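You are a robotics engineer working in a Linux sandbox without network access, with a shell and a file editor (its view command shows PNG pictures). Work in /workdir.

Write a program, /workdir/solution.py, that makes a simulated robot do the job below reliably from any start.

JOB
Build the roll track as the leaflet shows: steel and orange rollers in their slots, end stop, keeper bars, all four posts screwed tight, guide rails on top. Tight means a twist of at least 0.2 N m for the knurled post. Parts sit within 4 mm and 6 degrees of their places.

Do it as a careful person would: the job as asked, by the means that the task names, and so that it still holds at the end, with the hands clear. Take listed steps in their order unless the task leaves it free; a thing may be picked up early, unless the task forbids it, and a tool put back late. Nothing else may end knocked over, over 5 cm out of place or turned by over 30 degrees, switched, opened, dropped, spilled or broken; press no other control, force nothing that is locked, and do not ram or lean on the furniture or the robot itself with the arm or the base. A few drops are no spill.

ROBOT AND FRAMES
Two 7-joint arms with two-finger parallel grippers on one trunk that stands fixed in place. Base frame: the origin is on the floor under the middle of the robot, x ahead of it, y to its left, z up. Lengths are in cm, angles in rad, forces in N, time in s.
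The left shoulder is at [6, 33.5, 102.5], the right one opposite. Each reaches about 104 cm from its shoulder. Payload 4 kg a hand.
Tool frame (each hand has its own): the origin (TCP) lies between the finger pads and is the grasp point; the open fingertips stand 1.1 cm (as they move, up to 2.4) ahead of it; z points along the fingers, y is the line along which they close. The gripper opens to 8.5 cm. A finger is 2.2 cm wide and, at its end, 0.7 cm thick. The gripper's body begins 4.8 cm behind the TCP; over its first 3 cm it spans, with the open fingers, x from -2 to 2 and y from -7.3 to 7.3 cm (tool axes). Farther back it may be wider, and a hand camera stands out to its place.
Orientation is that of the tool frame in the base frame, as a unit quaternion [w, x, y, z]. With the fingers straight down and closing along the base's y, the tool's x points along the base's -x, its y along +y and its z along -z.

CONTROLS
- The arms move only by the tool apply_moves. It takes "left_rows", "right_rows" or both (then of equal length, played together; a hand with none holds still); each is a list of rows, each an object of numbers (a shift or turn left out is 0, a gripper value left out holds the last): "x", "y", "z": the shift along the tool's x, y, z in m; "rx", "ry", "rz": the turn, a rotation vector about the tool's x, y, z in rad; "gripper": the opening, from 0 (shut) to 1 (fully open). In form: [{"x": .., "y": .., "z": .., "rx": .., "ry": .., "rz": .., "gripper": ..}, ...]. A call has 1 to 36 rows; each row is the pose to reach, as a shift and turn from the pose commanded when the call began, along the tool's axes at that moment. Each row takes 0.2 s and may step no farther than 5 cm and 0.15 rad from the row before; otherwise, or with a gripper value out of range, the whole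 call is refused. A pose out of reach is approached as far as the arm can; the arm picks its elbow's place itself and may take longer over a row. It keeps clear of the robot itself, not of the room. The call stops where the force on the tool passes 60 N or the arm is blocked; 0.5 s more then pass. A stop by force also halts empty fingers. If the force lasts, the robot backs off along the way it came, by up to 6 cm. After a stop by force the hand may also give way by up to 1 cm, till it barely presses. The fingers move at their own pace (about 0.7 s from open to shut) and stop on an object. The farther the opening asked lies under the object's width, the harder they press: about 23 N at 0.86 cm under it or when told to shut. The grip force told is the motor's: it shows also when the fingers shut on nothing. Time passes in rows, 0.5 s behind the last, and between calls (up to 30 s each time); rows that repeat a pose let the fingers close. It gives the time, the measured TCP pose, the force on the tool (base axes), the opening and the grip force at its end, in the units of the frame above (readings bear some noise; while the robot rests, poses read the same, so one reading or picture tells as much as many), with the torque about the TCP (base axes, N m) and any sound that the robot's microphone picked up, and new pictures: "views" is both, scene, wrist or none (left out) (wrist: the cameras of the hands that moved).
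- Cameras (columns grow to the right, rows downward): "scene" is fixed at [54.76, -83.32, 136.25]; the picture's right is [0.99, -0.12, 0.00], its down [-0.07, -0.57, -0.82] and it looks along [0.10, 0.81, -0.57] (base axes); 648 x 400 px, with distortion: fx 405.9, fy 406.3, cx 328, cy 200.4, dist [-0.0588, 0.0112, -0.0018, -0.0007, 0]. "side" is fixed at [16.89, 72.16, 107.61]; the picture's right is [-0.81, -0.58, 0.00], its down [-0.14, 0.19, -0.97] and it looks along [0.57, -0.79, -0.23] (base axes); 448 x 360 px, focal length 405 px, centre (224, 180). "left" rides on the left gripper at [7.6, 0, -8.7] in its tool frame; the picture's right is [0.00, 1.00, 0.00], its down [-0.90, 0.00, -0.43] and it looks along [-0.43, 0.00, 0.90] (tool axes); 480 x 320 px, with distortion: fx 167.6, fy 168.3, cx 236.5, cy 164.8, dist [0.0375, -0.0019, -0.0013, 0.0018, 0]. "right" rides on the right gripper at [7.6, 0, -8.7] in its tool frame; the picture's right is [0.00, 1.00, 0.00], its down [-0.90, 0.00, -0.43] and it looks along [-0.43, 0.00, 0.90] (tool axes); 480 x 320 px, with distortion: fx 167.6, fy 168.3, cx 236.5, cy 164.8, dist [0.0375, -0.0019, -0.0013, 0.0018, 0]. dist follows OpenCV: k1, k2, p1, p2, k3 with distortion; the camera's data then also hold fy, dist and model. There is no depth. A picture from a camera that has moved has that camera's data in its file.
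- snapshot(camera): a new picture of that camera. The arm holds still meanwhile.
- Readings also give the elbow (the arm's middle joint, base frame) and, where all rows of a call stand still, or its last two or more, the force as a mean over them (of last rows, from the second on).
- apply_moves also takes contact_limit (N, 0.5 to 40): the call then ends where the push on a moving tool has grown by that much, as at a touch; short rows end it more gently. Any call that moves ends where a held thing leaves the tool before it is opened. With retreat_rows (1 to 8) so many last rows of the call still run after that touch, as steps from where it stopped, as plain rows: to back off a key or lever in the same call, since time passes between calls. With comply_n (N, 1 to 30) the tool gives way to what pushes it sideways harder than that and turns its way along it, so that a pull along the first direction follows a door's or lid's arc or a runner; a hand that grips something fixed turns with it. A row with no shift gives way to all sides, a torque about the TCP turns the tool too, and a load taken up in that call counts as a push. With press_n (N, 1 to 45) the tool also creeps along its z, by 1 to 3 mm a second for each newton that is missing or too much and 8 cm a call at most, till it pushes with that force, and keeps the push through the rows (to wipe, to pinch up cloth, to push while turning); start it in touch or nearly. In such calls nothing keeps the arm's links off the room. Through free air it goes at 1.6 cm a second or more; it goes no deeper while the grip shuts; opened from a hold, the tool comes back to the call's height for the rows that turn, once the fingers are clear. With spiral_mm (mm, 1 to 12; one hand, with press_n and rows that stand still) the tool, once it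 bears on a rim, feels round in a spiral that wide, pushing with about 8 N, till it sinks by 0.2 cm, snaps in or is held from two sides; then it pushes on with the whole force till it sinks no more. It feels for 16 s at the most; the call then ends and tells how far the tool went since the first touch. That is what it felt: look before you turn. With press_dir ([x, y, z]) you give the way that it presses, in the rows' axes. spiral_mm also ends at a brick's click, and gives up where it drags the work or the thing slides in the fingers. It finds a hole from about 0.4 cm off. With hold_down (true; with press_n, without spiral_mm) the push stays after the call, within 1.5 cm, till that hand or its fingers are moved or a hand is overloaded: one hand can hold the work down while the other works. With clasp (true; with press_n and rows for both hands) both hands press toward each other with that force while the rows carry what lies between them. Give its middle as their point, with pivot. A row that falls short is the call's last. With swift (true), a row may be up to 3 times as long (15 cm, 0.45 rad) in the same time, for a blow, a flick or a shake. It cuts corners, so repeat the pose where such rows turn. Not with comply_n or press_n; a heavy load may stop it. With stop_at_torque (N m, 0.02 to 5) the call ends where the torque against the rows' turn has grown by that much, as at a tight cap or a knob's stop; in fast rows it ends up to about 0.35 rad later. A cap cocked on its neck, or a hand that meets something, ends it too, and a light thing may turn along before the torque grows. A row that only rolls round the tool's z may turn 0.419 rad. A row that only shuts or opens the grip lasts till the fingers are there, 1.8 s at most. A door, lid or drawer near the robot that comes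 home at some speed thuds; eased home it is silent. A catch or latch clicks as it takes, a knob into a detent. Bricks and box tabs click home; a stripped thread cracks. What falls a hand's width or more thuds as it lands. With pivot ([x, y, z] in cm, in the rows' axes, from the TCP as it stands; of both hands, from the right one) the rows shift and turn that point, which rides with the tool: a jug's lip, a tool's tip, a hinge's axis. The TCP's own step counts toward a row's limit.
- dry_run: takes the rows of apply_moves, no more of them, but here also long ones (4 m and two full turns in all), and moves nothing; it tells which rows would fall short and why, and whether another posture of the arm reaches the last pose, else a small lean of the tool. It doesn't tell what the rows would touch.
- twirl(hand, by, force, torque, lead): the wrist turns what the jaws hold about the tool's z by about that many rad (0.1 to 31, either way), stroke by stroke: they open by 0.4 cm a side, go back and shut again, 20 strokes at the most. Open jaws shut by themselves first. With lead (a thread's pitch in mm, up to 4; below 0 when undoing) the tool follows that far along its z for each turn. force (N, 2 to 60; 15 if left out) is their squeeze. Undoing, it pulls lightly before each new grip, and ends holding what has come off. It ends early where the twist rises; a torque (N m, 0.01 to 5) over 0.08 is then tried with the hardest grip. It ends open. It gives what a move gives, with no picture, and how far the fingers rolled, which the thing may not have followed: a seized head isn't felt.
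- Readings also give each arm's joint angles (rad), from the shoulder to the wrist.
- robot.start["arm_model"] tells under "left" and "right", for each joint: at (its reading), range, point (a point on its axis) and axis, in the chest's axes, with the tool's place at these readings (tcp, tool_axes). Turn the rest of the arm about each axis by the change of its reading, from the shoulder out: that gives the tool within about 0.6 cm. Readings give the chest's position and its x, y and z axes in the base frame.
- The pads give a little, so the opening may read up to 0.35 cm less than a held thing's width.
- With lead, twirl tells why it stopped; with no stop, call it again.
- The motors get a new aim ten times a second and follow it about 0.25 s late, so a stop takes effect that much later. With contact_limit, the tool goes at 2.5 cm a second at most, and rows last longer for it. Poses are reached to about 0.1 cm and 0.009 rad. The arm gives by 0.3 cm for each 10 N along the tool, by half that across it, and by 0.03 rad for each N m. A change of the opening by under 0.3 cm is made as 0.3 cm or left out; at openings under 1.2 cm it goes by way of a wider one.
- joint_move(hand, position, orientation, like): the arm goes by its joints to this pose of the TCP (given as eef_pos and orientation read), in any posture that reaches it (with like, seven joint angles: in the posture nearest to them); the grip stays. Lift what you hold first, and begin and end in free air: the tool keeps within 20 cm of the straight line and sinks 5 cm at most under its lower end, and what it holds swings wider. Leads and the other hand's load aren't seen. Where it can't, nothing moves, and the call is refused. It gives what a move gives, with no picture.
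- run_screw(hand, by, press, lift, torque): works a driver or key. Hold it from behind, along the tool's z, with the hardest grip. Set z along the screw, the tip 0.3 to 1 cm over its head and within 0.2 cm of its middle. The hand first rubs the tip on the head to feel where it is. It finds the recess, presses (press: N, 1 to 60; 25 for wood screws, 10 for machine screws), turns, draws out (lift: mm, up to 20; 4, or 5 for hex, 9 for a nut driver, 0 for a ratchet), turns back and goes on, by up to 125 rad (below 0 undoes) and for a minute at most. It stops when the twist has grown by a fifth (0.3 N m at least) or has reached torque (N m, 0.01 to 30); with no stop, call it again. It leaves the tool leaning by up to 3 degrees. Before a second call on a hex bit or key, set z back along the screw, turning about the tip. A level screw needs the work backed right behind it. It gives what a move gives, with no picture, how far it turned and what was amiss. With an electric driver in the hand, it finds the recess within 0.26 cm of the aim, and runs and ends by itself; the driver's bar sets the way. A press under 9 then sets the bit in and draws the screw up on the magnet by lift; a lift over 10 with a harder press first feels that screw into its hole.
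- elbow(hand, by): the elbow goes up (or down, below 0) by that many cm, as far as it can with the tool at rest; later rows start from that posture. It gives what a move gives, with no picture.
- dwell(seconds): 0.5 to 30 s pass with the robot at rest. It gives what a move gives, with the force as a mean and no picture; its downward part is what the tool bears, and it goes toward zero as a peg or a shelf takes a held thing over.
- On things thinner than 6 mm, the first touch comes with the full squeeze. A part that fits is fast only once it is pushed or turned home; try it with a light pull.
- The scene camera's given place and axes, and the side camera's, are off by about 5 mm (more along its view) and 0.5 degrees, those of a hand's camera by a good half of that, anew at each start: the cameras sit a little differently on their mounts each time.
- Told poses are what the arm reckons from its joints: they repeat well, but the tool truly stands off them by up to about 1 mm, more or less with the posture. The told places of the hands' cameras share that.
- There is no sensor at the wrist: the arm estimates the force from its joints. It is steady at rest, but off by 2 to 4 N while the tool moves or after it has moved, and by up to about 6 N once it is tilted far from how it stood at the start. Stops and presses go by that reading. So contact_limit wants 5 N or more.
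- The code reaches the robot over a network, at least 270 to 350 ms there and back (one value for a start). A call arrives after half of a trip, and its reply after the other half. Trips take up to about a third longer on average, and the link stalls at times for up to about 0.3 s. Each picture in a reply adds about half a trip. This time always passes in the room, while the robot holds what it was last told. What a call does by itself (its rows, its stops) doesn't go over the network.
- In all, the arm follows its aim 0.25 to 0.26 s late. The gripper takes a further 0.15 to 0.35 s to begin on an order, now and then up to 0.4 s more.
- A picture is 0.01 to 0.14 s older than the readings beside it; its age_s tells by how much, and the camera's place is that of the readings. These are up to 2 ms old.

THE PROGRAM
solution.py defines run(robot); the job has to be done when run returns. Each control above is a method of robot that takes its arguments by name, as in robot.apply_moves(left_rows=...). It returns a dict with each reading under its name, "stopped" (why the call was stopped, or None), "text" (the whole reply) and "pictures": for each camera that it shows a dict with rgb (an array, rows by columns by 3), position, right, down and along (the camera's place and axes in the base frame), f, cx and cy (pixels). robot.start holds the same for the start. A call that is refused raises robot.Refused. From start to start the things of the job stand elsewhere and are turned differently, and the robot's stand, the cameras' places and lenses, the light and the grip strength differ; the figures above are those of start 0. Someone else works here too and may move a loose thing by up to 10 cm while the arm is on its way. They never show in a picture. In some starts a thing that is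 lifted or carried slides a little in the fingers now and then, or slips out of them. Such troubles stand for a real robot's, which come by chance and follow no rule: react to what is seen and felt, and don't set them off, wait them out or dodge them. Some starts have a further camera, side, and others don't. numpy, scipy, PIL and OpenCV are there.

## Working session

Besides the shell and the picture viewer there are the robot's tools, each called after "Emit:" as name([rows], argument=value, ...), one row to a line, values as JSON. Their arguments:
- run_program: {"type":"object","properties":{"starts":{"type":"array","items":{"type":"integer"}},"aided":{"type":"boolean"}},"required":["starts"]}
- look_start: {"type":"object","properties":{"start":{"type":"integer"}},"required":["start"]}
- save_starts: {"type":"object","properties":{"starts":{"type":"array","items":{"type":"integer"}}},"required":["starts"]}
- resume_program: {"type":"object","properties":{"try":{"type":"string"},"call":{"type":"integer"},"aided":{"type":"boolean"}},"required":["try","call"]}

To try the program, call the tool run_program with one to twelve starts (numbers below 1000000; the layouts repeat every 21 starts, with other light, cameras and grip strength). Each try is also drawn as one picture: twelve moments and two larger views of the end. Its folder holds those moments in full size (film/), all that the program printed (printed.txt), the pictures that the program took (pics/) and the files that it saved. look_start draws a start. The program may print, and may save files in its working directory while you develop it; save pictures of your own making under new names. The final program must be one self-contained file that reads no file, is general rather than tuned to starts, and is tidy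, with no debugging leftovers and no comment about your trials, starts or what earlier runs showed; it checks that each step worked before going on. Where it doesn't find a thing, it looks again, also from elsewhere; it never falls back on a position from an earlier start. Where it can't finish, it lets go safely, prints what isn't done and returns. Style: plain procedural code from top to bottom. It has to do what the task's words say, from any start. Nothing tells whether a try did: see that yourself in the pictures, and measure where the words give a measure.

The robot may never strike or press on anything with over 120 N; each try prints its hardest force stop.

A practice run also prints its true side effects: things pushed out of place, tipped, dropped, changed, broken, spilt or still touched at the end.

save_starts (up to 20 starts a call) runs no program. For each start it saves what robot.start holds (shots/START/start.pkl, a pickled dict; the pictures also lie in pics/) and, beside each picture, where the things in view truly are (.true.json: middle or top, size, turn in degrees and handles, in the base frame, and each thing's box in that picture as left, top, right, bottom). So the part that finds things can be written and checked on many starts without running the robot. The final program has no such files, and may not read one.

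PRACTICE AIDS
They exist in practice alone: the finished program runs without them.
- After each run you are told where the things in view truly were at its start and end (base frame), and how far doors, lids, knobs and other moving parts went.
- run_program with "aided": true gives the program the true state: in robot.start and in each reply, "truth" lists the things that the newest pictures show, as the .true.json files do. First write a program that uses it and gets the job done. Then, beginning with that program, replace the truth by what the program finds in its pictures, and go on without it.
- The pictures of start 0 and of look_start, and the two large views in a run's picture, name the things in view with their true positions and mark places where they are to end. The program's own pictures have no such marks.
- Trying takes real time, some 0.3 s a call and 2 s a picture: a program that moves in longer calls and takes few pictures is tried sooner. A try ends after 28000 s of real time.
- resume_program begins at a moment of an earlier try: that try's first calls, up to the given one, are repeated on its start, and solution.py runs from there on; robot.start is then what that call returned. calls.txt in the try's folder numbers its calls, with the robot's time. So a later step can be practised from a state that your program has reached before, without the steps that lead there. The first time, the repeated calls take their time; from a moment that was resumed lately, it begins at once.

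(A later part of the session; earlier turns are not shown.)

Emit:
run_program(starts=[115,116,117,118,119,120,121,122,123,124])

```text
start 115: the program ran to its end; ended at 1544 s after 506 calls; force stops 0; side effects: none; picture: runs/031_start115/film.png
truly, at the start (base frame, cm): track frame middle [76.7, -0.1, 77.3], turned -94.0 degrees; steel roller middle [73.2, 23.3, 76.4], turned -108.0 degrees; steel roller middle [78.1, -31.0, 76.4], turned -96.0 degrees; rubber brake roller middle [77.6, 36.6, 76.4], turned -108.0 degrees; steel roller middle [78.8, -24.0, 76.4], turned -96.0 degrees; rubber brake roller middle [75.4, 29.9, 76.4], turned -108.0 degrees; end stop middle [70.6, -39.8, 76.5], turned -80.0 degrees; keeper bar middle [61.5, 17.1, 74.4], turned -96.0 degrees; guide rail middle [55.2, 14.5, 74.6], turned -93.0 degrees; keeper bar middle [60.8, -9.7, 74.4], turned -89.0 degrees; guide rail middle [54.4, -18.8, 74.6], turned -92.0 degrees; knurled post middle [55.9, 31.5, 77.0], turned -80.0 degrees; knurled post middle [57.4, -35.2, 77.0], turned -54.0 degrees; knurled post middle [60.7, 36.9, 77.0], turned -61.0 degrees; knurled post middle [65.0, -33.0, 77.0], turned -102.0 degrees; short roller rack middle [78.5, -27.4, 74.5], turned -96.0 degrees
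truly, at the end (base frame, cm): track frame middle [62.2, -0.8, 77.3], turned -91.0 degrees; steel roller middle [62.4, 11.4, 78.0], turned -91.0 degrees; steel roller middle [62.1, -4.8, 78.0], turned -91.0 degrees; rubber brake roller middle [62.2, 0.6, 78.0], turned -91.0 degrees; steel roller middle [62.3, 6.0, 78.0], turned -91.0 degrees; rubber brake roller middle [62.0, -10.2, 78.0], turned -91.0 degrees; end stop middle [61.9, -14.7, 79.5], turned -91.0 degrees; keeper bar middle [69.3, 0.5, 78.9], turned -91.0 degrees; guide rail middle [66.1, 60.9, 74.6], turned 0.0 degrees; keeper bar middle [55.0, 0.7, 78.9], turned -91.0 degrees; guide rail middle [66.0, -61.0, 74.6], turned -180.0 degrees; knurled post middle [55.9, 31.5, 77.0], turned -80.0 degrees; knurled post middle [71.3, -15.0, 75.0], turned -18.0 degrees; knurled post middle [69.4, 8.6, 82.4], turned -117.0 degrees; knurled post middle [65.0, -33.0, 77.0], turned -102.0 degrees; long roller rack middle [75.5, 30.0, 74.5], turned -108.0 degrees
Setback: the post slipped out of the fingers.
Setback: the fingers met something on the way to the post.
Setback: the fingers met something on the way to the post.
Setback: the fingers met something on the way to the post.
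Setback: the fingers met something on the way to the post.
Setback: the fingers met something on the way to the post.
Setback: the fingers met something on the way to the post.
Setback: the fingers met something on the way to the post.
Setback: the fingers met something on the way to the post.
Setback: the fingers met something on the way to the post.
Setback: the fingers met something on the way to the post.
Setback: the fingers met something on the way to the post.
Setback: the fingers met something on the way to the post.
Setback: the fingers met something on the way to the post.
Setback: the fingers met something on the way to the post.
Stopped: the fingers met something on the way to the post. Not done: post, post, post, guide rail, guide rail.

start 116: the program ran to its end; ended at 1583 s after 461 calls; force stops 0; side effects: none; picture: runs/031_start116/film.png
truly, at the start (base frame, cm): track frame middle [72.6, -2.4, 77.3], turned -93.0 degrees; steel roller middle [77.4, 23.0, 76.4], turned -96.0 degrees; steel roller middle [76.6, -31.4, 76.4], turned -95.0 degrees; rubber brake roller middle [78.8, 36.9, 76.4], turned -96.0 degrees; steel roller middle [77.2, -24.5, 76.4], turned -95.0 degrees; rubber brake roller middle [78.1, 30.0, 76.4], turned -96.0 degrees; end stop middle [75.6, -41.7, 76.5], turned -85.0 degrees; keeper bar middle [61.0, 14.5, 74.4], turned -90.0 degrees; guide rail middle [54.8, 13.3, 74.6], turned -95.0 degrees; keeper bar middle [61.0, -14.5, 74.4], turned -90.0 degrees; guide rail middle [57.2, -16.1, 74.6], turned -91.0 degrees; knurled post middle [58.2, 35.9, 77.0], turned -112.0 degrees; knurled post middle [64.8, -23.9, 77.0], turned -90.0 degrees; knurled post middle [66.5, 32.4, 77.0], turned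 -95.0 degrees; knurled post middle [56.7, -33.6, 77.0], turned -124.0 degrees; short roller rack middle [76.9, -27.8, 74.5], turned -95.0 degrees
truly, at the end (base frame, cm): track frame middle [70.9, -2.5, 77.3], turned -91.0 degrees; steel roller middle [71.0, 9.7, 78.0], turned -91.0 degrees; steel roller middle [70.6, -6.5, 78.0], turned -91.0 degrees; rubber brake roller middle [70.5, -11.8, 78.0], turned -91.0 degrees; steel roller middle [70.9, 4.3, 78.0], turned -91.0 degrees; rubber brake roller middle [70.9, -1.1, 78.0], turned -91.0 degrees; end stop middle [70.5, -16.3, 79.5], turned -91.0 degrees; keeper bar middle [63.8, -0.9, 78.9], turned -91.0 degrees; guide rail middle [63.7, -1.0, 84.4], turned -91.0 degrees; keeper bar middle [78.0, -1.2, 78.9], turned -91.0 degrees; guide rail middle [77.9, -1.2, 84.4], turned -91.0 degrees; knurled post middle [78.2, 6.9, 82.4], turned -173.0 degrees; knurled post middle [63.6, -9.0, 82.4], turned -76.0 degrees; knurled post middle [64.0, 7.2, 82.4], turned -153.0 degrees; knurled post middle [77.8, -9.3, 82.4], turned -94.0 degrees; short roller rack middle [76.9, -27.9, 74.5], turned -95.0 degrees
The roll track is built.

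start 117: the program ran to its end; ended at 1596 s after 466 calls; force stops 0; side effects: none; picture: runs/031_start117/film.png
truly, at the start (base frame, cm): track frame middle [78.9, -0.9, 77.3], turned -90.0 degrees; steel roller middle [75.4, 19.6, 76.4], turned -94.0 degrees; steel roller middle [74.0, -30.9, 76.4], turned -94.0 degrees; rubber brake roller middle [76.4, 33.6, 76.4], turned -94.0 degrees; steel roller middle [74.4, -23.9, 76.4], turned -94.0 degrees; rubber brake roller middle [75.9, 26.6, 76.4], turned -94.0 degrees; end stop middle [67.6, -37.6, 76.5], turned -78.0 degrees; keeper bar middle [61.2, 13.9, 74.4], turned -95.0 degrees; guide rail middle [56.3, 14.5, 74.6], turned -90.0 degrees; keeper bar middle [60.4, -13.4, 74.4], turned -93.0 degrees; guide rail middle [53.9, -13.1, 74.6], turned -88.0 degrees; knurled post middle [57.4, 32.8, 77.0], turned -75.0 degrees; knurled post middle [57.1, -33.4, 77.0], turned -94.0 degrees; knurled post middle [62.6, 36.0, 77.0], turned -107.0 degrees; knurled post middle [61.6, -31.3, 77.0], turned -91.0 degrees; short roller rack middle [74.2, -27.2, 74.5], turned -94.0 degrees
truly, at the end (base frame, cm): track frame middle [76.5, -1.3, 77.3], turned -91.0 degrees; steel roller middle [76.4, 10.9, 78.0], turned -91.0 degrees; steel roller middle [76.2, -5.2, 78.0], turned -91.0 degrees; rubber brake roller middle [76.3, 0.1, 78.0], turned -91.0 degrees; steel roller middle [76.3, 5.5, 78.0], turned -91.0 degrees; rubber brake roller middle [76.1, -10.6, 78.0], turned -91.0 degrees; end stop middle [76.2, -15.1, 79.5], turned -91.0 degrees; keeper bar middle [83.7, 0.1, 78.9], turned -91.0 degrees; guide rail middle [83.5, 0.0, 84.4], turned -91.0 degrees; keeper bar middle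 [69.3, 0.3, 78.9], turned -91.0 degrees; guide rail middle [69.3, 0.1, 84.4], turned -91.0 degrees; knurled post middle [69.5, 8.3, 82.4], turned -140.0 degrees; knurled post middle [83.5, -8.0, 82.4], turned -57.0 degrees; knurled post middle [83.7, 8.2, 82.4], turned 175.0 degrees; knurled post middle [69.3, -7.9, 82.4], turned -58.0 degrees; short roller rack middle [74.2, -27.4, 74.5], turned -94.0 degrees
The roll track is built.

start 118: the program ran to its end; ended at 1828 s after 541 calls; force stops 0; side effects: none; picture: runs/031_start118/film.png
truly, at the start (base frame, cm): track frame middle [75.7, 0.7, 77.3], turned -96.0 degrees; steel roller middle [77.2, 26.7, 76.4], turned -92.0 degrees; steel roller middle [75.8, -28.5, 76.4], turned -97.0 degrees; rubber brake roller middle [77.7, 40.7, 76.4], turned -92.0 degrees; steel roller middle [76.7, -21.6, 76.4], turned -97.0 degrees; rubber brake roller middle [77.5, 33.7, 76.4], turned -92.0 degrees; end stop middle [68.3, -39.9, 76.5], turned -103.0 degrees; keeper bar middle [59.9, 12.9, 74.4], turned -90.0 degrees; guide rail middle [54.6, 13.6, 74.6], turned -88.0 degrees; keeper bar middle [63.1, -14.0, 74.4], turned -89.0 degrees; guide rail middle [57.1, -14.2, 74.6], turned -101.0 degrees; knurled post middle [64.7, 22.1, 77.0], turned -91.0 degrees; knurled post middle [58.5, -37.7, 77.0], turned -99.0 degrees; knurled post middle [65.9, 34.6, 77.0], turned -96.0 degrees; knurled post middle [60.2, -32.7, 77.0], turned -101.0 degrees; short roller rack middle [76.3, -24.9, 74.5], turned -97.0 degrees
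truly, at the end (base frame, cm): track frame middle [73.5, 0.0, 77.3], turned -96.0 degrees; steel roller middle [74.5, 12.1, 78.0], turned -96.0 degrees; steel roller middle [72.9, -4.0, 78.0], turned -96.0 degrees; rubber brake roller middle [73.6, 1.4, 78.0], turned -96.0 degrees; steel roller middle [73.9, 6.7, 78.0], turned -96.0 degrees; rubber brake roller middle [72.3, -9.4, 78.0], turned -96.0 degrees; end stop middle [72.0, -13.8, 79.5], turned -96.0 degrees; keeper bar middle [80.7, 0.7, 78.9], turned -96.0 degrees; guide rail middle [80.6, 0.6, 84.4], turned -96.0 degrees; keeper bar middle [66.5, 2.1, 78.9], turned -96.0 degrees; guide rail middle [66.4, 2.0, 84.4], turned -96.0 degrees; knurled post middle [67.3, 10.1, 82.4], turned -157.0 degrees; knurled post middle [79.9, -7.4, 82.4], turned -77.0 degrees; knurled post middle [81.5, 8.7, 82.4], turned -158.0 degrees; knurled post middle [65.7, -6.0, 82.4], turned -79.0 degrees; long roller rack middle [77.5, 33.8, 74.5], turned -92.0 degrees
Setback: the post slipped out of the fingers.
The roll track is built.

start 119: the program ran to its end; ended at 1824 s after 527 calls; force stops 0; side effects: none; picture: runs/031_start119/film.png
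truly, at the start (base frame, cm): track frame middle [74.1, 0.0, 77.3], turned -97.0 degrees; steel roller middle [78.5, 22.9, 76.4], turned -75.0 degrees; steel roller middle [74.7, -28.7, 76.4], turned -101.0 degrees; rubber brake roller middle [75.0, 36.5, 76.4], turned -75.0 degrees; steel roller middle [76.0, -21.9, 76.4], turned -101.0 degrees; rubber brake roller middle [76.7, 29.7, 76.4], turned -75.0 degrees; end stop middle [75.4, -36.6, 76.5], turned -85.0 degrees; keeper bar middle [60.5, 15.1, 74.4], turned -89.0 degrees; guide rail middle [56.6, 15.6, 74.6], turned -91.0 degrees; keeper bar middle [61.6, -17.8, 74.4], turned -91.0 degrees; guide rail middle [55.9, -17.3, 74.6], turned -95.0 degrees; knurled post middle [57.9, 36.7, 77.0], turned -81.0 degrees; knurled post middle [55.6, -35.6, 77.0], turned -112.0 degrees; knurled post middle [65.8, 19.5, 77.0], turned -106.0 degrees; knurled post middle [62.8, -35.9, 77.0], turned -56.0 degrees; short roller rack middle [75.4, -25.2, 74.5], turned -101.0 degrees
truly, at the end (base frame, cm): track frame middle [71.9, -0.6, 77.3], turned -96.0 degrees; steel roller middle [73.0, 11.5, 78.0], turned -96.0 degrees; steel roller middle [71.3, -4.5, 78.0], turned -96.0 degrees; rubber brake roller middle [72.0, 0.8, 78.0], turned -96.0 degrees; steel roller middle [72.5, 6.2, 78.0], turned -96.0 degrees; rubber brake roller middle [70.8, -9.9, 78.0], turned -96.0 degrees; end stop middle [70.4, -14.3, 79.5], turned -96.0 degrees; keeper bar middle [79.1, 0.0, 78.9], turned -96.0 degrees; guide rail middle [79.1, 0.1, 84.4], turned -96.0 degrees; keeper bar middle [65.0, 1.6, 78.9], turned -96.0 degrees; guide rail middle [64.9, 1.5, 84.4], turned -96.0 degrees; knurled post middle [80.0, 8.1, 82.4], turned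 -141.0 degrees; knurled post middle [64.2, -6.5, 82.4], turned -125.0 degrees; knurled post middle [65.9, 9.6, 82.4], turned 158.0 degrees; knurled post middle [78.3, -8.0, 82.4], turned -30.0 degrees; long roller rack middle [76.7, 29.8, 74.5], turned -75.0 degrees
Setback: the post slipped out of the fingers.
Setback: the post does not yet lie as it should.
The roll track is built.

start 120: the program ran to its end; ended at 1616 s after 472 calls; force stops 0; side effects: none; picture: runs/031_start120/film.png
truly, at the start (base frame, cm): track frame middle [71.6, 2.2, 77.3], turned -89.0 degrees; steel roller middle [74.4, 24.6, 76.4], turned -104.0 degrees; steel roller middle [77.5, -28.7, 76.4], turned -77.0 degrees; rubber brake roller middle [77.8, 38.2, 76.4], turned -104.0 degrees; steel roller middle [75.9, -21.9, 76.4], turned -77.0 degrees; rubber brake roller middle [76.1, 31.4, 76.4], turned -104.0 degrees; end stop middle [75.9, -41.5, 76.5], turned -59.0 degrees; keeper bar middle [59.9, 16.4, 74.4], turned -91.0 degrees; guide rail middle [56.2, 14.9, 74.6], turned -91.0 degrees; keeper bar middle [60.1, -13.0, 74.4], turned -90.0 degrees; guide rail middle [54.9, -13.5, 74.6], turned -95.0 degrees; knurled post middle [55.1, 35.2, 77.0], turned -104.0 degrees; knurled post middle [59.0, -31.8, 77.0], turned -90.0 degrees; knurled post middle [64.4, 34.6, 77.0], turned -60.0 degrees; knurled post middle [66.5, -30.5, 77.0], turned -92.0 degrees; short roller rack middle [76.6, -25.1, 74.5], turned -77.0 degrees
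truly, at the end (base frame, cm): track frame middle [69.7, 1.8, 77.3], turned -89.0 degrees; steel roller middle [69.4, 14.0, 78.0], turned -89.0 degrees; steel roller middle [69.5, -2.1, 78.0], turned -89.0 degrees; rubber brake roller middle [69.6, 3.3, 78.0], turned -89.0 degrees; steel roller middle [69.4, 8.6, 78.0], turned -89.0 degrees; rubber brake roller middle [69.6, -7.5, 78.0], turned -89.0 degrees; end stop middle [69.7, -12.0, 79.5], turned -89.0 degrees; keeper bar middle [76.7, 3.2, 78.9], turned -89.0 degrees; guide rail middle [76.7, 3.4, 84.4], turned -89.0 degrees; keeper bar middle [62.5, 3.2, 78.9], turned -89.0 degrees; guide rail middle [62.5, 3.2, 84.4], turned -89.0 degrees; knurled post middle [76.7, 11.4, 82.4], turned -168.0 degrees; knurled post middle [76.8, -4.8, 82.4], turned -73.0 degrees; knurled post middle [62.5, 11.3, 82.4], turned -124.0 degrees; knurled post middle [62.6, -4.9, 82.4], turned -70.0 degrees; long roller rack middle [76.2, 31.6, 74.5], turned -104.0 degrees
Setback: the post slipped out of the fingers.
The roll track is built.

start 121: the program ran to its end; ended at 1727 s after 501 calls; force stops 0; side effects: none; picture: runs/031_start121/film.png
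truly, at the start (base frame, cm): track frame middle [78.0, 2.3, 77.3], turned -94.0 degrees; steel roller middle [73.7, 25.8, 76.4], turned -100.0 degrees; steel roller middle [76.1, -28.8, 76.4], turned -66.0 degrees; rubber brake roller middle [76.2, 39.5, 76.4], turned -100.0 degrees; steel roller middle [73.3, -22.4, 76.4], turned -66.0 degrees; rubber brake roller middle [75.0, 32.6, 76.4], turned -100.0 degrees; end stop middle [63.7, -39.5, 76.5], turned -64.0 degrees; keeper bar middle [62.6, 13.5, 74.4], turned -91.0 degrees; guide rail middle [56.4, 14.0, 74.6], turned -82.0 degrees; keeper bar middle [61.2, -13.9, 74.4], turned -90.0 degrees; guide rail middle [56.2, -14.5, 74.6], turned -89.0 degrees; knurled post middle [57.2, 34.9, 77.0], turned -100.0 degrees; knurled post middle [57.7, -31.9, 77.0], turned -93.0 degrees; knurled post middle [58.0, 30.3, 77.0], turned -89.0 degrees; knurled post middle [64.7, -31.0, 77.0], turned -61.0 degrees; long roller rack middle [75.0, 32.8, 74.5], turned -100.0 degrees
truly, at the end (base frame, cm): track frame middle [75.6, 1.8, 77.3], turned -94.0 degrees; steel roller middle [76.2, 13.9, 78.0], turned -94.0 degrees; steel roller middle [75.1, -2.2, 78.0], turned -94.0 degrees; rubber brake roller middle [75.6, 3.1, 78.0], turned -94.0 degrees; steel roller middle [75.8, 8.5, 78.0], turned -94.0 degrees; rubber brake roller middle [74.8, -7.6, 78.0], turned -94.0 degrees; end stop middle [74.6, -12.0, 79.5], turned -94.0 degrees; keeper bar middle [82.7, 2.7, 78.9], turned -94.0 degrees; guide rail middle [82.6, 2.7, 84.4], turned -94.0 degrees; keeper bar middle [68.5, 3.6, 78.9], turned -94.0 degrees; guide rail middle [68.5, 3.6, 84.4], turned -94.0 degrees; knurled post middle [83.2, 10.8, 82.4], turned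 -162.0 degrees; knurled post middle [82.2, -5.4, 82.4], turned -68.0 degrees; knurled post middle [69.1, 11.7, 82.4], turned -151.0 degrees; knurled post middle [68.0, -4.5, 82.4], turned -34.0 degrees; long roller rack middle [75.0, 32.8, 74.5], turned -100.0 degrees
Setback: the fingers missed the keeper bar.
The roll track is built.

start 122: the program ran to its end; ended at 1690 s after 501 calls; force stops 0; side effects: none; picture: runs/031_start122/film.png
truly, at the start (base frame, cm): track frame middle [75.9, 0.9, 77.3], turned -76.0 degrees; steel roller middle [72.8, 24.3, 76.4], turned -103.0 degrees; steel roller middle [78.1, -29.4, 76.4], turned -76.0 degrees; rubber brake roller middle [75.9, 37.9, 76.4], turned -103.0 degrees; steel roller middle [76.4, -22.6, 76.4], turned -76.0 degrees; rubber brake roller middle [74.4, 31.1, 76.4], turned -103.0 degrees; end stop middle [70.8, -41.6, 76.5], turned -104.0 degrees; keeper bar middle [61.4, 15.8, 74.4], turned -91.0 degrees; guide rail middle [54.9, 14.3, 74.6], turned -87.0 degrees; keeper bar middle [60.5, -14.4, 74.4], turned -94.0 degrees; guide rail middle [53.8, -17.6, 74.6], turned -91.0 degrees; knurled post middle [63.2, 38.9, 77.0], turned -117.0 degrees; knurled post middle [57.0, -35.0, 77.0], turned -76.0 degrees; knurled post middle [61.7, 31.4, 77.0], turned -91.0 degrees; knurled post middle [64.6, -32.7, 77.0], turned -88.0 degrees; short roller rack middle [77.2, -25.8, 74.5], turned -76.0 degrees
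truly, at the end (base frame, cm): track frame middle [73.8, 1.2, 77.3], turned -77.0 degrees; steel roller middle [70.9, 13.0, 78.0], turned -77.0 degrees; steel roller middle [74.5, -2.7, 78.0], turned -77.0 degrees; rubber brake roller middle [73.5, 2.5, 78.0], turned -77.0 degrees; steel roller middle [72.1, 7.7, 78.0], turned -77.0 degrees; rubber brake roller middle [75.8, -8.0, 78.0], turned -77.0 degrees; end stop middle [76.9, -12.3, 79.5], turned -77.0 degrees; keeper bar middle [80.5, 4.1, 78.9], turned -77.0 degrees; guide rail middle [80.4, 4.0, 84.4], turned -77.0 degrees; keeper bar middle [66.6, 0.9, 78.9], turned -77.0 degrees; guide rail middle [66.6, 0.8, 84.4], turned -77.0 degrees; knurled post middle [78.6, 12.0, 82.4], turned -161.0 degrees; knurled post middle [82.3, -3.8, 82.4], turned -28.0 degrees; knurled post middle [64.8, 8.8, 82.4], turned -134.0 degrees; knurled post middle [68.4, -7.0, 82.4], turned -41.0 degrees; long roller rack middle [74.4, 31.2, 74.5], turned -103.0 degrees
The roll track is built.

start 123: the program ran to its end; ended at 1728 s after 491 calls; force stops 0; side effects: none; picture: runs/031_start123/film.png
truly, at the start (base frame, cm): track frame middle [73.0, -0.9, 77.3], turned -92.0 degrees; steel roller middle [71.4, 23.0, 76.4], turned -126.0 degrees; steel roller middle [78.2, -30.0, 76.4], turned -81.0 degrees; rubber brake roller middle [79.6, 34.4, 76.4], turned -126.0 degrees; steel roller middle [77.0, -23.1, 76.4], turned -81.0 degrees; rubber brake roller middle [75.5, 28.7, 76.4], turned -126.0 degrees; end stop middle [62.4, -40.8, 76.5], turned -126.0 degrees; keeper bar middle [60.6, 14.6, 74.4], turned -89.0 degrees; guide rail middle [55.7, 13.4, 74.6], turned -89.0 degrees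; keeper bar middle [60.3, -13.3, 74.4], turned -88.0 degrees; guide rail middle [55.1, -15.3, 74.6], turned -94.0 degrees; knurled post middle [56.3, 31.3, 77.0], turned -67.0 degrees; knurled post middle [54.1, -32.0, 77.0], turned -85.0 degrees; knurled post middle [63.1, 33.5, 77.0], turned -100.0 degrees; knurled post middle [63.7, -30.5, 77.0], turned -81.0 degrees; short roller rack middle [77.6, -26.4, 74.5], turned -81.0 degrees
truly, at the end (base frame, cm): track frame middle [70.9, -1.4, 77.3], turned -92.0 degrees; steel roller middle [71.1, 10.7, 78.0], turned -92.0 degrees; steel roller middle [70.6, -5.4, 78.0], turned -92.0 degrees; rubber brake roller middle [70.4, -10.8, 78.0], turned -92.0 degrees; steel roller middle [71.0, 5.3, 78.0], turned -92.0 degrees; rubber brake roller middle [70.9, 0.0, 78.0], turned -92.0 degrees; end stop middle [70.3, -15.2, 79.5], turned -92.0 degrees; keeper bar middle [63.8, 0.2, 78.9], turned -92.0 degrees; guide rail middle [63.8, 0.1, 84.4], turned -92.0 degrees; keeper bar middle [78.0, -0.3, 78.9], turned -92.0 degrees; guide rail middle [78.0, -0.3, 84.4], turned -92.0 degrees; knurled post middle [64.2, 8.3, 82.4], turned -126.0 degrees; knurled post middle [77.8, -8.4, 82.4], turned -57.0 degrees; knurled post middle [78.3, 7.8, 82.4], turned -159.0 degrees; knurled post middle [63.6, -7.9, 82.4], turned -51.0 degrees; long roller rack middle [75.5, 28.7, 74.5], turned -126.0 degrees
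The roll track is built.

start 124: the program ran to its end; ended at 1652 s after 471 calls; force stops 0; side effects: none; picture: runs/031_start124/film.png
truly, at the start (base frame, cm): track frame middle [72.6, -0.7, 77.3], turned -88.0 degrees; steel roller middle [75.9, 21.1, 76.4], turned -101.0 degrees; steel roller middle [79.1, -30.7, 76.4], turned -83.0 degrees; rubber brake roller middle [78.6, 34.9, 76.4], turned -101.0 degrees; steel roller middle [78.3, -23.7, 76.4], turned -84.0 degrees; rubber brake roller middle [77.3, 28.0, 76.4], turned -101.0 degrees; end stop middle [70.5, -40.9, 76.5], turned -124.0 degrees; keeper bar middle [60.3, 15.7, 74.4], turned -93.0 degrees; guide rail middle [55.8, 12.4, 74.6], turned -88.0 degrees; keeper bar middle [60.6, -11.8, 74.4], turned -94.0 degrees; guide rail middle [55.7, -15.2, 74.6], turned -92.0 degrees; knurled post middle [57.0, 33.7, 77.0], turned -119.0 degrees; knurled post middle [58.3, -34.0, 77.0], turned -81.0 degrees; knurled post middle [65.3, 32.6, 77.0], turned -72.0 degrees; knurled post middle [66.6, -21.4, 77.0], turned -100.0 degrees; long roller rack middle [77.3, 28.1, 74.5], turned -101.0 degrees
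truly, at the end (base frame, cm): track frame middle [70.6, -1.1, 77.3], turned -89.0 degrees; steel roller middle [70.2, 11.1, 78.0], turned -89.0 degrees; steel roller middle [70.4, -5.0, 78.0], turned -89.0 degrees; rubber brake roller middle [70.5, 0.3, 78.0], turned -89.0 degrees; steel roller middle [70.3, 5.7, 78.0], turned -89.0 degrees; rubber brake roller middle [70.6, -10.4, 78.0], turned -89.0 degrees; end stop middle [70.7, -14.9, 79.5], turned -89.0 degrees; keeper bar middle [77.7, 0.5, 78.9], turned -89.0 degrees; guide rail middle [77.6, 0.4, 84.4], turned -89.0 degrees; keeper bar middle [63.4, 0.3, 78.9], turned -89.0 degrees; guide rail middle [63.4, 0.2, 84.4], turned -89.0 degrees; knurled post middle [77.5, 8.5, 82.4], turned -176.0 degrees; knurled post middle [77.8, -7.6, 82.4], turned -49.0 degrees; knurled post middle [63.3, 8.3, 82.4], turned -131.0 degrees; knurled post middle [63.6, -7.9, 82.4], turned -96.0 degrees; long roller rack middle [77.2, 28.1, 74.5], turned -101.0 degrees
The roll track is built.
```

```bash
cd /workdir; L=runs/031_start115/log.txt; n=$(grep -n -m1 "slipped" $L | cut -d: -f1); sed -n "$((n-22)),$((n+75))p" $L | grep -vE "^track (orange|steel|end|keeper|guide)" | cut -c1-190; grep -E "^plan post|^find post" $L | tail -44 | awk 'NR%3==0' | cut -c1-150
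```

```text
 #321 898s apply_moves {'press_n': 3} l n10 [69.58, 8.61, 83.45] F[-6.2, 1.5, 3.7] w1.49 T0.1 J0.0,-0.0 
 #322 900s apply_moves  l n1 [69.67, 8.61, 83.32] F[-2.5, 1.0, -0.7] w4.00 T-0.09 J0.0,-0.0 
 #323 902s apply_moves  l n7 [69.68, 8.59, 83.28] F[-2.9, 0.6, 0.1] w4.00 T-0.16 J-0.2,1.2 
 #324 904s apply_moves  l n5 [69.67, 8.61, 90.52] F[-1.2, 0.9, -0.2] w4.00 T-0.17 J-0.2,1.2 
 #325 905s apply_moves {'views': 'wrist'} l n1 [69.68, 8.61, 90.6] F[-1.8, 0.4, 0.3] w4.00 T-0.14 J-0.2,1.2 
frame 0.71 [ 0.04 -0.03  0.01] -0.01
track post 0.8 [ 0.04 -0.12 -0.  ] 0.11
sits post 0.09 [-0.01 -0.01]
== step 10 install_next ['post'] after call 325
plan post right -1.6 4.2 [ 57.42 -35.2   77.06] 51 None
 #326 911s apply_moves  l n17 [47.84, 42.09, 98.97] F[-1.1, -1.2, 0.7] w4.00 T-0.25 J-0.1,1.1 
 #327 914s apply_moves  r n6 [57.51, -35.14, 90.12] F[-0.9, -0.3, -0.5] w4.21 T-0.19 J-0.1,0.9 
 #328 915s apply_moves {'views': 'wrist'} r n1 [57.47, -35.17, 90.14] F[-0.6, -0.2, -0.1] w4.21 T-0.2 J-0.1,0.9 
track post 0.82 [-0.05  0.05 -0.  ] -2.13
plan post right -1.6 4.2 [ 57.38 -35.15  77.05] 49 None
 #329 917s apply_moves  r n2 [57.34, -35.21, 90.1] F[0.2, 0.3, -1.0] w4.21 T-0.16 J-0.1,0.9 
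 #330 923s apply_moves {'contact_limit': 8} r n27 [57.42, -35.2, 77.09] F[0.8, 1.0, -0.5] w4.21 T-0.14 J-0.1,0.8 
 #331 925s apply_moves  r n1 [57.43, -35.19, 77.1] F[1.0, 1.0, -0.5] w2.57 T-0.13 J-0.1,0.8 
 #332 926s apply_moves {'contact_limit': 15} r n3 [57.46, -35.17, 78.06] F[0.8, 1.1, -0.3] w2.57 T-0.25 J-0.1,0.8 
 #333 929s apply_moves  r n9 [57.43, -35.14, 90.89] F[0.6, 0.1, -0.8] w2.57 T-0.27 J-0.1,0.9 
 #334 932s apply_moves  r n13 [66.3, -14.35, 90.71] F[0.2, -1.5, -0.5] w0.00 T-0.14 J-0.2,1.0 stopped in row 9 (right hand): the held 
   TEXT heard: thud | stopped in row 9 (right hand): the held thing left the tool; the commanded pose is now the measured one
SETBACK the post slipped out of the fingers
 #335 936s apply_moves  r n15 [57.92, -2.36, 94.93] F[0.4, -2.1, 0.4] w8.53 T-0.11 J0.2,-0.6 
 #336 937s apply_moves {'views': 'wrist'} r n1 [57.94, -2.37, 94.95] F[0.5, -2.1, 0.4] w8.53 T-0.1 J0.2,-0.6 
 #337 940s apply_moves  r n8 [49.84, -20.39, 94.96] F[-0.3, -1.7, -0.6] w8.53 T-0.1 J0.2,-0.4 
 #338 941s apply_moves {'views': 'wrist'} r n1 [49.85, -20.35, 94.92] F[-0.3, -1.6, -0.8] w8.53 T-0.1 J0.2,-0.4 
 #339 945s apply_moves  r n17 [61.95, -28.64, 94.95] F[-1.3, -0.4, 0.4] w8.53 T-0.14 J-0.3,1.6 
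 #340 946s apply_moves {'views': 'wrist'} r n1 [61.94, -28.63, 94.95] F[-1.3, -0.4, 0.5] w8.53 T-0.13 J-0.3,1.6 
track frame 0.79 [-0.04 -0.02 -0.02] -0.01
find post 98 1.66 [ 71.32 -14.97  74.91] [-0.98 -0.07 -0.2 ] 74
track post 0.91 [0.03 0.03 0.  ] -2.94
track post 0.74 [ 0.01 -0.    0.  ] -0.01
plan post right 1.59 4.2 [ 72.54 -13.48  77.05] 55 (-55, -5, 0)
 #341 966s apply_moves  r n8 [72.49, -13.37, 90.13] F[0.8, -1.5, 1.3] w4.21 T-0.14 J-0.1,0.7 
 #342 968s apply_moves {'views': 'wrist'} r n1 [72.48, -13.45, 90.12] F[0.4, -0.9, 0.3] w4.21 T-0.14 J-0.1,0.7 
track post 0.83 [ 0.   -0.06  0.  ] -1.14
plan post right 1.59 4.2 [ 72.52 -13.53  77.05] 54 (-55, -5, 0)
 #343 969s apply_moves  r n2 [72.5, -13.58, 90.21] F[0.2, -1.1, -0.1] w4.21 T-0.18 J-0.1,0.7 
 #344 974s apply_moves {'contact_limit': 8} r n27 [72.57, -13.53, 80.87] F[1.2, 1.3, 1.8] w4.24 T0.02 J-0.1,0.7 stopped in row 22 (right hand): the forc
 #345 976s apply_moves {'contact_limit': 8} r n8 [72.6, -13.55, 80.88] F[1.6, -1.2, 1.7] w4.24 T0.02 J-0.1,0.7 stopped in row 3 (right hand): the force
drag {0: np.float64(0.11086330371239989), 3: np.float64(2.942352116747587), -3: np.float64(-0.7188322813414132)}
SETBACK the fingers met something on the way to the post
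 #346 978s apply_moves  r n7 [72.54, -13.56, 90.18] F[0.2, 1.4, -1.3] w4.21 T-0.22 J-0.1,0.7 
 #347 981s apply_moves  r n11 [63.02, -2.98, 94.95] F[0.1, -0.3, -0.4] w8.53 T-0.12 J0.3,-0.5 
 #348 982s apply_moves {'views': 'wrist'} r n1 [63.0, -2.96, 94.91] F[0.0, -0.1, -0.7] w8.53 T-0.12 J0.3,-0.5 
 #349 985s apply_moves  r n8 [54.81, -20.99, 94.93] F[-0.3, -0.3, 0.1] w8.53 T-0.13 J0.2,-0.3 
 #350 986s apply_moves {'views': 'wrist'} r n1 [54.84, -21.02, 94.95] F[-0.3, -0.6, -0.4] w8.53 T-0.11 J0.2,-0.3 
 #351 991s apply_moves  r n17 [61.99, -29.19, 94.91] F[2.1, 0.7, 1.0] w8.53 T-0.03 J-0.3,1.6 
 #352 992s apply_moves {'views': 'wrist'} r n1 [61.99, -29.2, 94.95] F[2.1, 0.8, 1.0] w8.53 T-0.03 J-0.3,1.6 
track frame 0.78 [ 0.04  0.   -0.02] -0.03
find post 85 2.06 [ 71.29 -14.96  74.91] [-0.98 -0.07 -0.2 ] 74
track post 0.9 [-0.01  0.01 -0.  ] -4.42
track post 0.81 [0.01 0.   0.  ] -0.14
plan post right 1.85 4.2 [ 72.51 -13.47  77.06] 55 (-55, -5, 0)
 #353 1007s apply_moves  r n8 [72.58, -13.47, 90.06] F[0.9, 1.9, -0.6] w4.24 T-0.16 J-0.1,0.7 
 #354 1008s apply_moves {'views': 'wrist'} r n1 [72.57, -13.51, 90.1] F[1.2, 1.2, -1.7] w4.24 T-0.17 J-0.1,0.7 
track post 0.79 [-0.01 -0.04  0.  ] -0.23
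plan post right 1.84 4.2 [ 72.5  -13.51  77.06] 55 (-55, -5, 0)
 #355 1009s apply_moves  r n2 [72.46, -13.53, 90.13] F[0.7, 0.3, -1.5] w4.24 T-0.23 J-0.1,0.7 
 #356 1015s apply_moves {'contact_limit': 8} r n27 [72.56, -13.5, 80.87] F[0.9, -1.9, 1.4] w4.24 T-0.07 J-0.1,0.7 stopped in row 22 (right hand): the forc
 #357 1016s apply_moves {'contact_limit': 8} r n8 [72.59, -13.51, 80.87] F[1.4, -0.9, 0.4] w4.24 T-0.11 J-0.1,0.7 stopped in row 3 (right hand): the force
drag {0: np.float64(0.09980563569824834), 3: np.float64(2.9389838843333176), -3: np.float64(-0.7199348749315271)}
SETBACK the fingers met something on the way to the post
 #358 1018s apply_moves  r n7 [72.43, -13.48, 90.06] F[1.4, -1.3, 0.7] w4.24 T-0.26 J-0.1,0.7 
 #359 1022s apply_moves  r n11 [62.93, -3.04, 94.96] F[-0.1, -1.5, -0.6] w8.48 T-0.14 J0.3,-0.5 
 #360 1023s apply_moves {'views': 'wrist'} r n1 [62.92, -3.02, 94.97] F[-0.2, -1.2, -0.6] w8.48 T-0.17 J0.3,-0.5 
 #361 1026s apply_moves  r n8 [55.01, -20.94, 94.99] F[0.5, -0.5, -0.4] w8.48 T-0.2 J0.2,-0.3 
 #362 1027s apply_moves {'views': 'wrist'} r n1 [55.02, -20.97, 94.94] F[0.5, -0.8, -0.4] w8.48 T-0.16 J0.2,-0.3 
 #363 1031s apply_moves  r n17 [61.98, -29.23, 95.0] F[0.2, 1.0, 0.5] w8.48 T-0.18 J-0.3,1.6 
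 #364 1032s apply_moves {'views': 'wrist'} r n1 [61.98, -29.23, 95.01] F[0.2, 1.0, 0.6] w8.48 T-0.18 J-0.3,1.6 
track frame 0.78 [-0.02 -0.01 -0.01] -0.01
find post 85 2.01 [ 71.31 -14.97  74.91] [-0.98 -0.07 -0.2 ] 74
track post 0.91 [-0.03 -0.01  0.  ] -4.68
track post 0.77 [0. 0. 0.] -0.0
plan post right 2.11 4.2 [ 72.53 -13.48  77.06] 55 (-55, -5, 0)
 #365 1048s apply_moves  r n8 [72.48, -13.43, 90.02] F[-1.8, -0.8, 0.4] w4.21 T-0.16 J-0.1,0.7 
 #366 1049s apply_moves {'views': 'wrist'} r n1 [72.49, -13.47, 90.09] F[-1.7, -1.1, 0.5] w4.21 T-0.15 J-0.1,0.7 
track post 0.75 [-0.04 -0.01 -0.  ] -0.55
plan post right 2.14 4.2 [ 72.48 -13.49  77.06] 55 (-55, -5, 0)
 #367 1050s apply_moves  r n2 [72.48, -13.47, 90.2] F[-0.7, -0.6, 0.6] w4.21 T-0.16 J-0.1,0.7 
 #368 1056s apply_moves {'contact_limit': 8} r n27 [72.48, -13.54, 80.86] F[-1.3, -1.5, 1.3] w4.21 T-0.07 J-0.1,0.7 stopped in row 22 (right hand): the forc
 #369 1057s apply_moves {'contact_limit': 8} r n8 [72.49, -13.53, 80.86] F[-0.3, -1.1, 0.9] w4.21 T-0.07 J-0.1,0.7 stopped in row 3 (right hand): the force
drag {0: np.float64(0.07045198377545231), 3: np.float64(2.906504064754107), -3: np.float64(-0.7317292814170047)}
SETBACK the fingers met something on the way to the post
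 #370 1059s apply_moves  r n7 [72.36, -13.49, 90.09] F[0.0, -0.9, -0.4] w4.21 T-0.22 J-0.1,0.7 
 #371 1062s apply_moves  r n11 [62.93, -2.94, 95.02] F[0.0, -0.2, 1.1] w8.53 T-0.13 J0.3,-0.5 
 #372 1064s apply_moves {'views': 'wrist'} r n1 [62.99, -2.96, 94.93] F[0.2, -0.1, 0.7] w8.53 T-0.15 J0.3,-0.5 
 #373 1066s apply_moves  r n8 [54.73, -20.95, 95.01] F[0.0, -3.0, 0.0] w8.53 T-0.08 J0.2,-0.3 
 #374 1067s apply_moves {'views': 'wrist'} r n1 [54.76, -20.92, 95.03] F[0.0, -2.8, 0.0] w8.53 T-0.09 J0.2,-0.3 
 #375 1072s apply_moves  r n17 [62.01, -29.31, 94.9] F[0.7, -1.2, 0.2] w8.53 T-0.28 J-0.3,1.6 
 #376 1073s apply_moves {'views': 'wrist'} r n1 [61.97, -29.26, 94.92] F[0.4, -1.0, 0.6] w8.53 T-0.29 J-0.3,1.6 
track frame 0.78 [ 0.02  0.03 -0.01] 0.0
find post 86 1.94 [ 71.29 -14.95  74.91] [-0.98 -0.07 -0.2 ] 74
track post 0.91 [ 0.04  0.03 -0.  ] -1.67
track post 0.74 [0.01 0.   0.  ] -0.07
plan post right 2.39 4.2 [ 72.51 -13.46  77.06] 55 (-55, -5, 0)
 #377 1094s apply_moves  r n8 [72.57, -13.4, 90.09] F[1.8, 0.6, 0.6] w4.24 T-0.18 J-0.0,0.7 
find post 98 1.66 [ 71.32 -14.97  74.91] [-0.98 -0.07 -0.2 ] 74
find post 85 2.06 [ 71.29 -14.96  74.91] [-0.98 -0.07 -0.2 ] 74
find post 85 2.01 [ 71.31 -14.97  74.91] [-0.98 -0.07 -0.2 ] 74
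find post 86 1.94 [ 71.29 -14.95  74.91] [-0.98 -0.07 -0.2 ] 74
find post 84 2.04 [ 71.32 -14.94  74.91] [-0.98 -0.07 -0.2 ] 73
find post 83 2.01 [ 71.32 -14.95  74.91] [-0.98 -0.07 -0.2 ] 74
find post 83 2.03 [ 71.31 -14.95  74.92] [-0.98 -0.07 -0.2 ] 74
find post 85 2.06 [ 71.3  -14.97  74.91] [-0.98 -0.07 -0.2 ] 74
find post 81 2.03 [ 71.3  -14.95  74.92] [-0.98 -0.07 -0.2 ] 74
find post 87 2.04 [ 71.32 -14.96  74.92] [-0.98 -0.07 -0.2 ] 74
find post 85 2.13 [ 71.32 -14.96  74.92] [-0.98 -0.07 -0.2 ] 74
find post 88 2.08 [ 71.3  -14.97  74.92] [-0.98 -0.07 -0.2 ] 74
find post 87 1.96 [ 71.32 -14.97  74.92] [-0.98 -0.07 -0.2 ] 74
find post 85 2.04 [ 71.32 -14.97  74.92] [-0.98 -0.07 -0.2 ] 74
```

View /workdir/runs/031_start115/film.png

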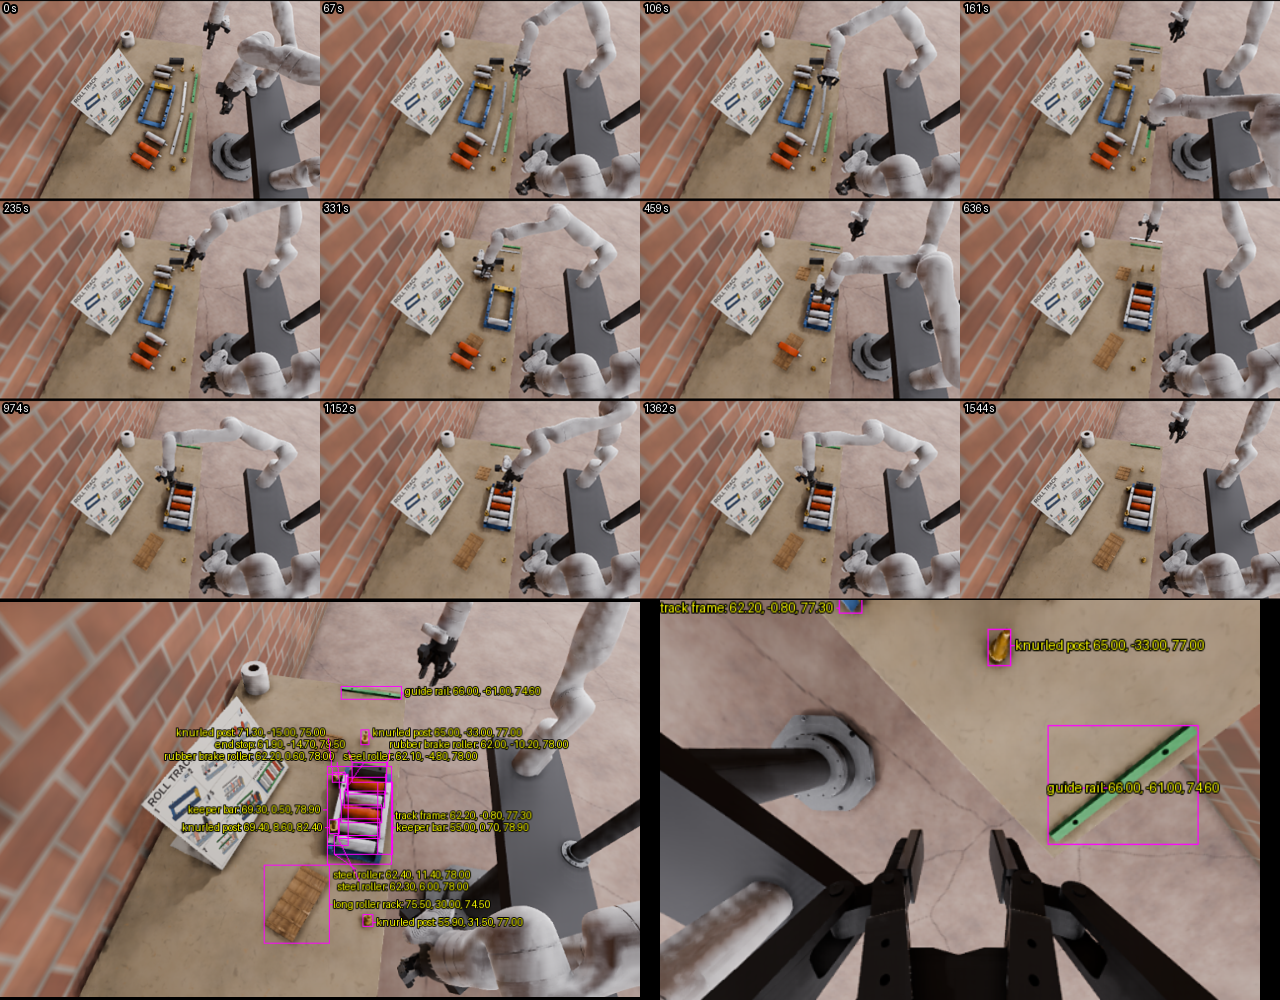

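```bash
cd /workdir; for s in 118 119 120; do L=runs/031_start$s/log.txt; echo == $s; n=$(grep -n -m1 "slipped" $L | cut -d: -f1); sed -n "$((n-7)),$((n+40))p" $L | grep -vE "^track (orange|steel|end|keeper|guide|frame)|views" | cut -c1-170 | head -24; done
```

```text
== 118
plan post right -1.61 4.2 [ 58.57 -37.81  77.05] 46 None
 #323 877s apply_moves  r n2 [58.54, -37.73, 90.0] F[-0.4, 1.3, -2.0] w4.16 T-0.03 J-0.1,0.8 
 #324 883s apply_moves {'contact_limit': 8} r n26 [58.6, -37.89, 77.07] F[0.7, 1.0, 0.9] w4.16 T0.14 J-0.1,0.8 
 #325 885s apply_moves  r n1 [58.6, -37.88, 77.1] F[0.7, 0.8, 1.9] w2.60 T0.1 J-0.1,0.8 
 #326 886s apply_moves {'contact_limit': 15} r n3 [58.54, -37.91, 78.11] F[1.1, 1.1, -2.1] w2.60 T-0.1 J-0.1,0.8 
 #327 888s apply_moves  r n9 [58.64, -37.94, 85.64] F[-0.4, 1.9, 0.8] w0.00 T-0.04 J-0.1,0.8 stopped in row 6 (right hand): the held 
   TEXT stopped in row 6 (right hand): the held thing left the tool; the commanded pose is now the measured one
SETBACK the post slipped out of the fingers
 #328 889s apply_moves  r n3 [58.62, -37.91, 90.05] F[-0.4, 1.1, -0.7] w0.00 T-0.08 J-0.1,0.8 
 #329 892s apply_moves  r n10 [50.25, -25.86, 94.89] F[-0.5, 0.3, -0.7] w8.53 T-0.07 J0.1,-0.3 
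 #331 896s apply_moves  r n8 [42.29, -43.95, 95.01] F[-1.8, 0.6, -1.0] w8.53 T-0.07 J0.2,0.6 
 #333 901s apply_moves  r n17 [56.65, -52.04, 94.96] F[-0.7, 1.0, -1.7] w8.53 T0.05 J-0.1,2.1 
find post 87 2.13 [ 58.2  -37.71  77.  ] [0. 0. 1.] -5
track post 0.93 [-0.03  0.09  0.  ] -4.77
track post 0.93 [0. 0. 0.] -0.7
plan post right -1.61 4.2 [ 58.2  -37.7   77.05] 40 None
 #335 915s apply_moves  r n10 [58.06, -37.71, 90.03] F[-0.4, 1.6, -0.4] w4.20 T-0.07 J0.2,0.9 
track post 0.81 [ 0.01 -0.   -0.  ] 0.42
plan post right -1.61 4.2 [ 58.21 -37.71  77.05] 40 None
 #337 918s apply_moves  r n2 [58.25, -37.71, 89.95] F[0.0, 0.5, -2.3] w4.20 T-0.08 J0.2,0.9 
 #338 924s apply_moves {'contact_limit': 8} r n26 [58.3, -37.77, 77.0] F[0.0, 1.1, 1.1] w4.20 T0.11 J0.2,0.9 
 #339 926s apply_moves  r n1 [58.29, -37.74, 77.03] F[0.8, 1.1, 0.5] w2.56 T0.06 J0.2,0.9 
 #340 928s apply_moves {'contact_limit': 15} r n3 [58.29, -37.73, 78.08] F[-0.8, 2.6, -1.6] w2.56 T-0.2 J0.2,0.9 
 #341 931s apply_moves  r n9 [58.27, -37.74, 90.65] F[-1.3, 1.3, -2.2] w2.56 T-0.11 J0.2,0.9 
== 119
plan post right -1.62 4.2 [ 55.56 -35.55  77.05] 46 None
 #389 1321s apply_moves  r n2 [55.55, -35.56, 89.98] F[-0.8, 1.3, 1.1] w4.29 T-0.29 J-0.1,0.8 
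 #390 1327s apply_moves {'contact_limit': 8} r n26 [55.56, -35.54, 77.02] F[-0.9, 0.9, 0.8] w4.29 T-0.09 J-0.1,0.8 
 #391 1330s apply_moves  r n1 [55.55, -35.54, 77.07] F[-1.0, 1.1, 0.9] w2.61 T-0.11 J-0.1,0.8 
 #392 1331s apply_moves {'contact_limit': 15} r n3 [55.55, -35.56, 78.12] F[-1.1, 0.8, -1.2] w2.61 T-0.25 J-0.1,0.8 
 #393 1333s apply_moves  r n9 [55.55, -35.59, 87.62] F[-0.8, 0.7, 1.7] w0.00 T-0.2 J-0.1,0.8 stopped in row 7 (right hand): the held 
   TEXT stopped in row 7 (right hand): the held thing left the tool; the commanded pose is now the measured one
SETBACK the post slipped out of the fingers
 #394 1334s apply_moves  r n2 [55.56, -35.6, 90.07] F[-1.9, 1.2, -0.5] w0.00 T-0.22 J-0.1,0.8 
 #395 1337s apply_moves  r n10 [49.63, -23.57, 94.93] F[-0.5, -0.4, 1.1] w8.51 T-0.11 J0.1,-0.3 
 #397 1341s apply_moves  r n8 [41.52, -41.54, 94.94] F[-0.2, 1.0, 2.0] w8.51 T-0.19 J0.2,0.5 
 #399 1346s apply_moves  r n17 [56.05, -49.86, 95.0] F[-1.6, 0.4, 0.8] w8.51 T-0.26 J-0.0,2.1 
find post 93 1.97 [ 51.83 -30.21  74.98] [-0.98 -0.06 -0.19] -37
track post 0.92 [0.01 0.01 0.  ] 0.13
plan post right -1.59 4.2 [ 52.32 -31.04  76.87] 125 (90, 58, 0)
 #401 1367s apply_moves  r n10 [52.28, -31.01, 90.44] F[-1.5, 1.3, 1.8] w4.19 T-0.2 J0.1,1.5 
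track post 0.85 [ 0.03  0.01 -0.  ] -0.51
plan post right -1.59 4.2 [ 52.36 -31.02  76.87] 124 (90, 58, 0)
 #403 1370s apply_moves  r n2 [52.36, -31.05, 90.35] F[-0.9, 1.7, 1.4] w4.19 T-0.3 J0.2,1.4 
 #404 1377s apply_moves {'contact_limit': 8} r n27 [52.34, -30.99, 76.79] F[-1.7, 0.9, 1.4] w4.19 T-0.22 J0.4,1.2 
 #405 1379s apply_moves  r n1 [52.34, -30.99, 76.78] F[-1.5, 1.1, 1.4] w2.61 T-0.24 J0.4,1.2 
 #406 1380s apply_moves {'contact_limit': 15} r n3 [52.34, -30.98, 77.77] F[-0.4, 0.7, 0.2] w2.61 T-0.29 J0.3,1.2 
 #407 1385s apply_moves  r n9 [52.34, -31.06, 90.49] F[-0.8, 0.2, 0.0] w2.61 T-0.28 J0.2,1.5 
 #408 1390s apply_moves  r n17 [57.91, -54.84, 90.21] F[-0.9, -1.6, -3.5] w2.57 T-0.15 J-0.3,2.2 
== 120
track post 0.81 [ 0.12  0.04 -0.  ] 1.08
plan post right -1.55 4.2 [ 58.96 -31.76  77.06] 41 None
 #299 836s apply_moves  r n2 [59.02, -31.73, 90.07] F[0.9, -1.6, -2.3] w4.24 T0.31 J0.1,0.8 
 #300 842s apply_moves {'contact_limit': 8} r n27 [58.9, -31.77, 77.11] F[0.6, -2.3, -1.1] w4.24 T0.36 J0.1,0.8 
 #301 844s apply_moves  r n1 [58.9, -31.77, 77.13] F[0.7, -2.3, -0.4] w2.59 T0.41 J0.1,0.8 
 #302 846s apply_moves {'contact_limit': 15} r n3 [58.91, -31.74, 78.08] F[-0.2, -2.2, -2.2] w1.49 T0.05 J0.1,0.8 stopped in row 3 (right hand): the held 
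   TEXT stopped in row 3 (right hand): the held thing left the tool; the commanded pose is now the measured one
SETBACK the post slipped out of the fingers
 #303 848s apply_moves  r n9 [58.91, -31.71, 90.14] F[-1.5, -1.1, -2.4] w1.49 T0.1 J0.1,0.7 
 #304 851s apply_moves  r n9 [50.57, -19.77, 94.9] F[2.4, 0.5, -0.7] w8.48 T0.32 J0.3,-0.4 
 #306 855s apply_moves  r n8 [42.6, -37.74, 94.97] F[1.8, 0.2, 0.0] w8.48 T0.29 J0.4,0.4 
 #308 860s apply_moves  r n17 [56.97, -45.99, 95.01] F[-1.7, -2.6, -2.4] w8.48 T0.16 J0.2,2.1 
find post 90 2.16 [ 58.38 -31.34  77.  ] [0. 0. 1.] 3
track post 0.93 [-0.  0.  0.] 0.12
track post 0.93 [-0. -0.  0.] 0.2
plan post right -1.55 4.2 [ 58.38 -31.34  77.06] 48 None
 #310 876s apply_moves  r n9 [58.38, -31.29, 90.18] F[0.0, -1.4, 2.0] w4.21 T0.23 J0.4,1.0 
track post 0.8 [ 0.01  0.04 -0.  ] -2.38
plan post right -1.55 4.2 [ 58.39 -31.3   77.06] 45 None
 #312 880s apply_moves  r n2 [58.4, -31.38, 90.05] F[-0.2, 0.0, 1.6] w4.21 T0.39 J0.5,1.0 
 #313 886s apply_moves {'contact_limit': 8} r n26 [58.31, -31.38, 77.07] F[-0.3, -2.7, 1.8] w4.21 T0.21 J0.4,1.1 
 #314 888s apply_moves  r n1 [58.33, -31.37, 77.05] F[0.5, -2.0, 2.3] w2.59 T0.43 J0.4,1.1 
 #315 889s apply_moves {'contact_limit': 15} r n3 [58.31, -31.37, 78.09] F[0.9, -1.9, -0.5] w2.59 T0.05 J0.4,1.1 
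 #316 892s apply_moves  r n9 [58.31, -31.33, 90.71] F[0.5, -0.7, -1.6] w2.59 T0.0 J0.4,1.0 
```

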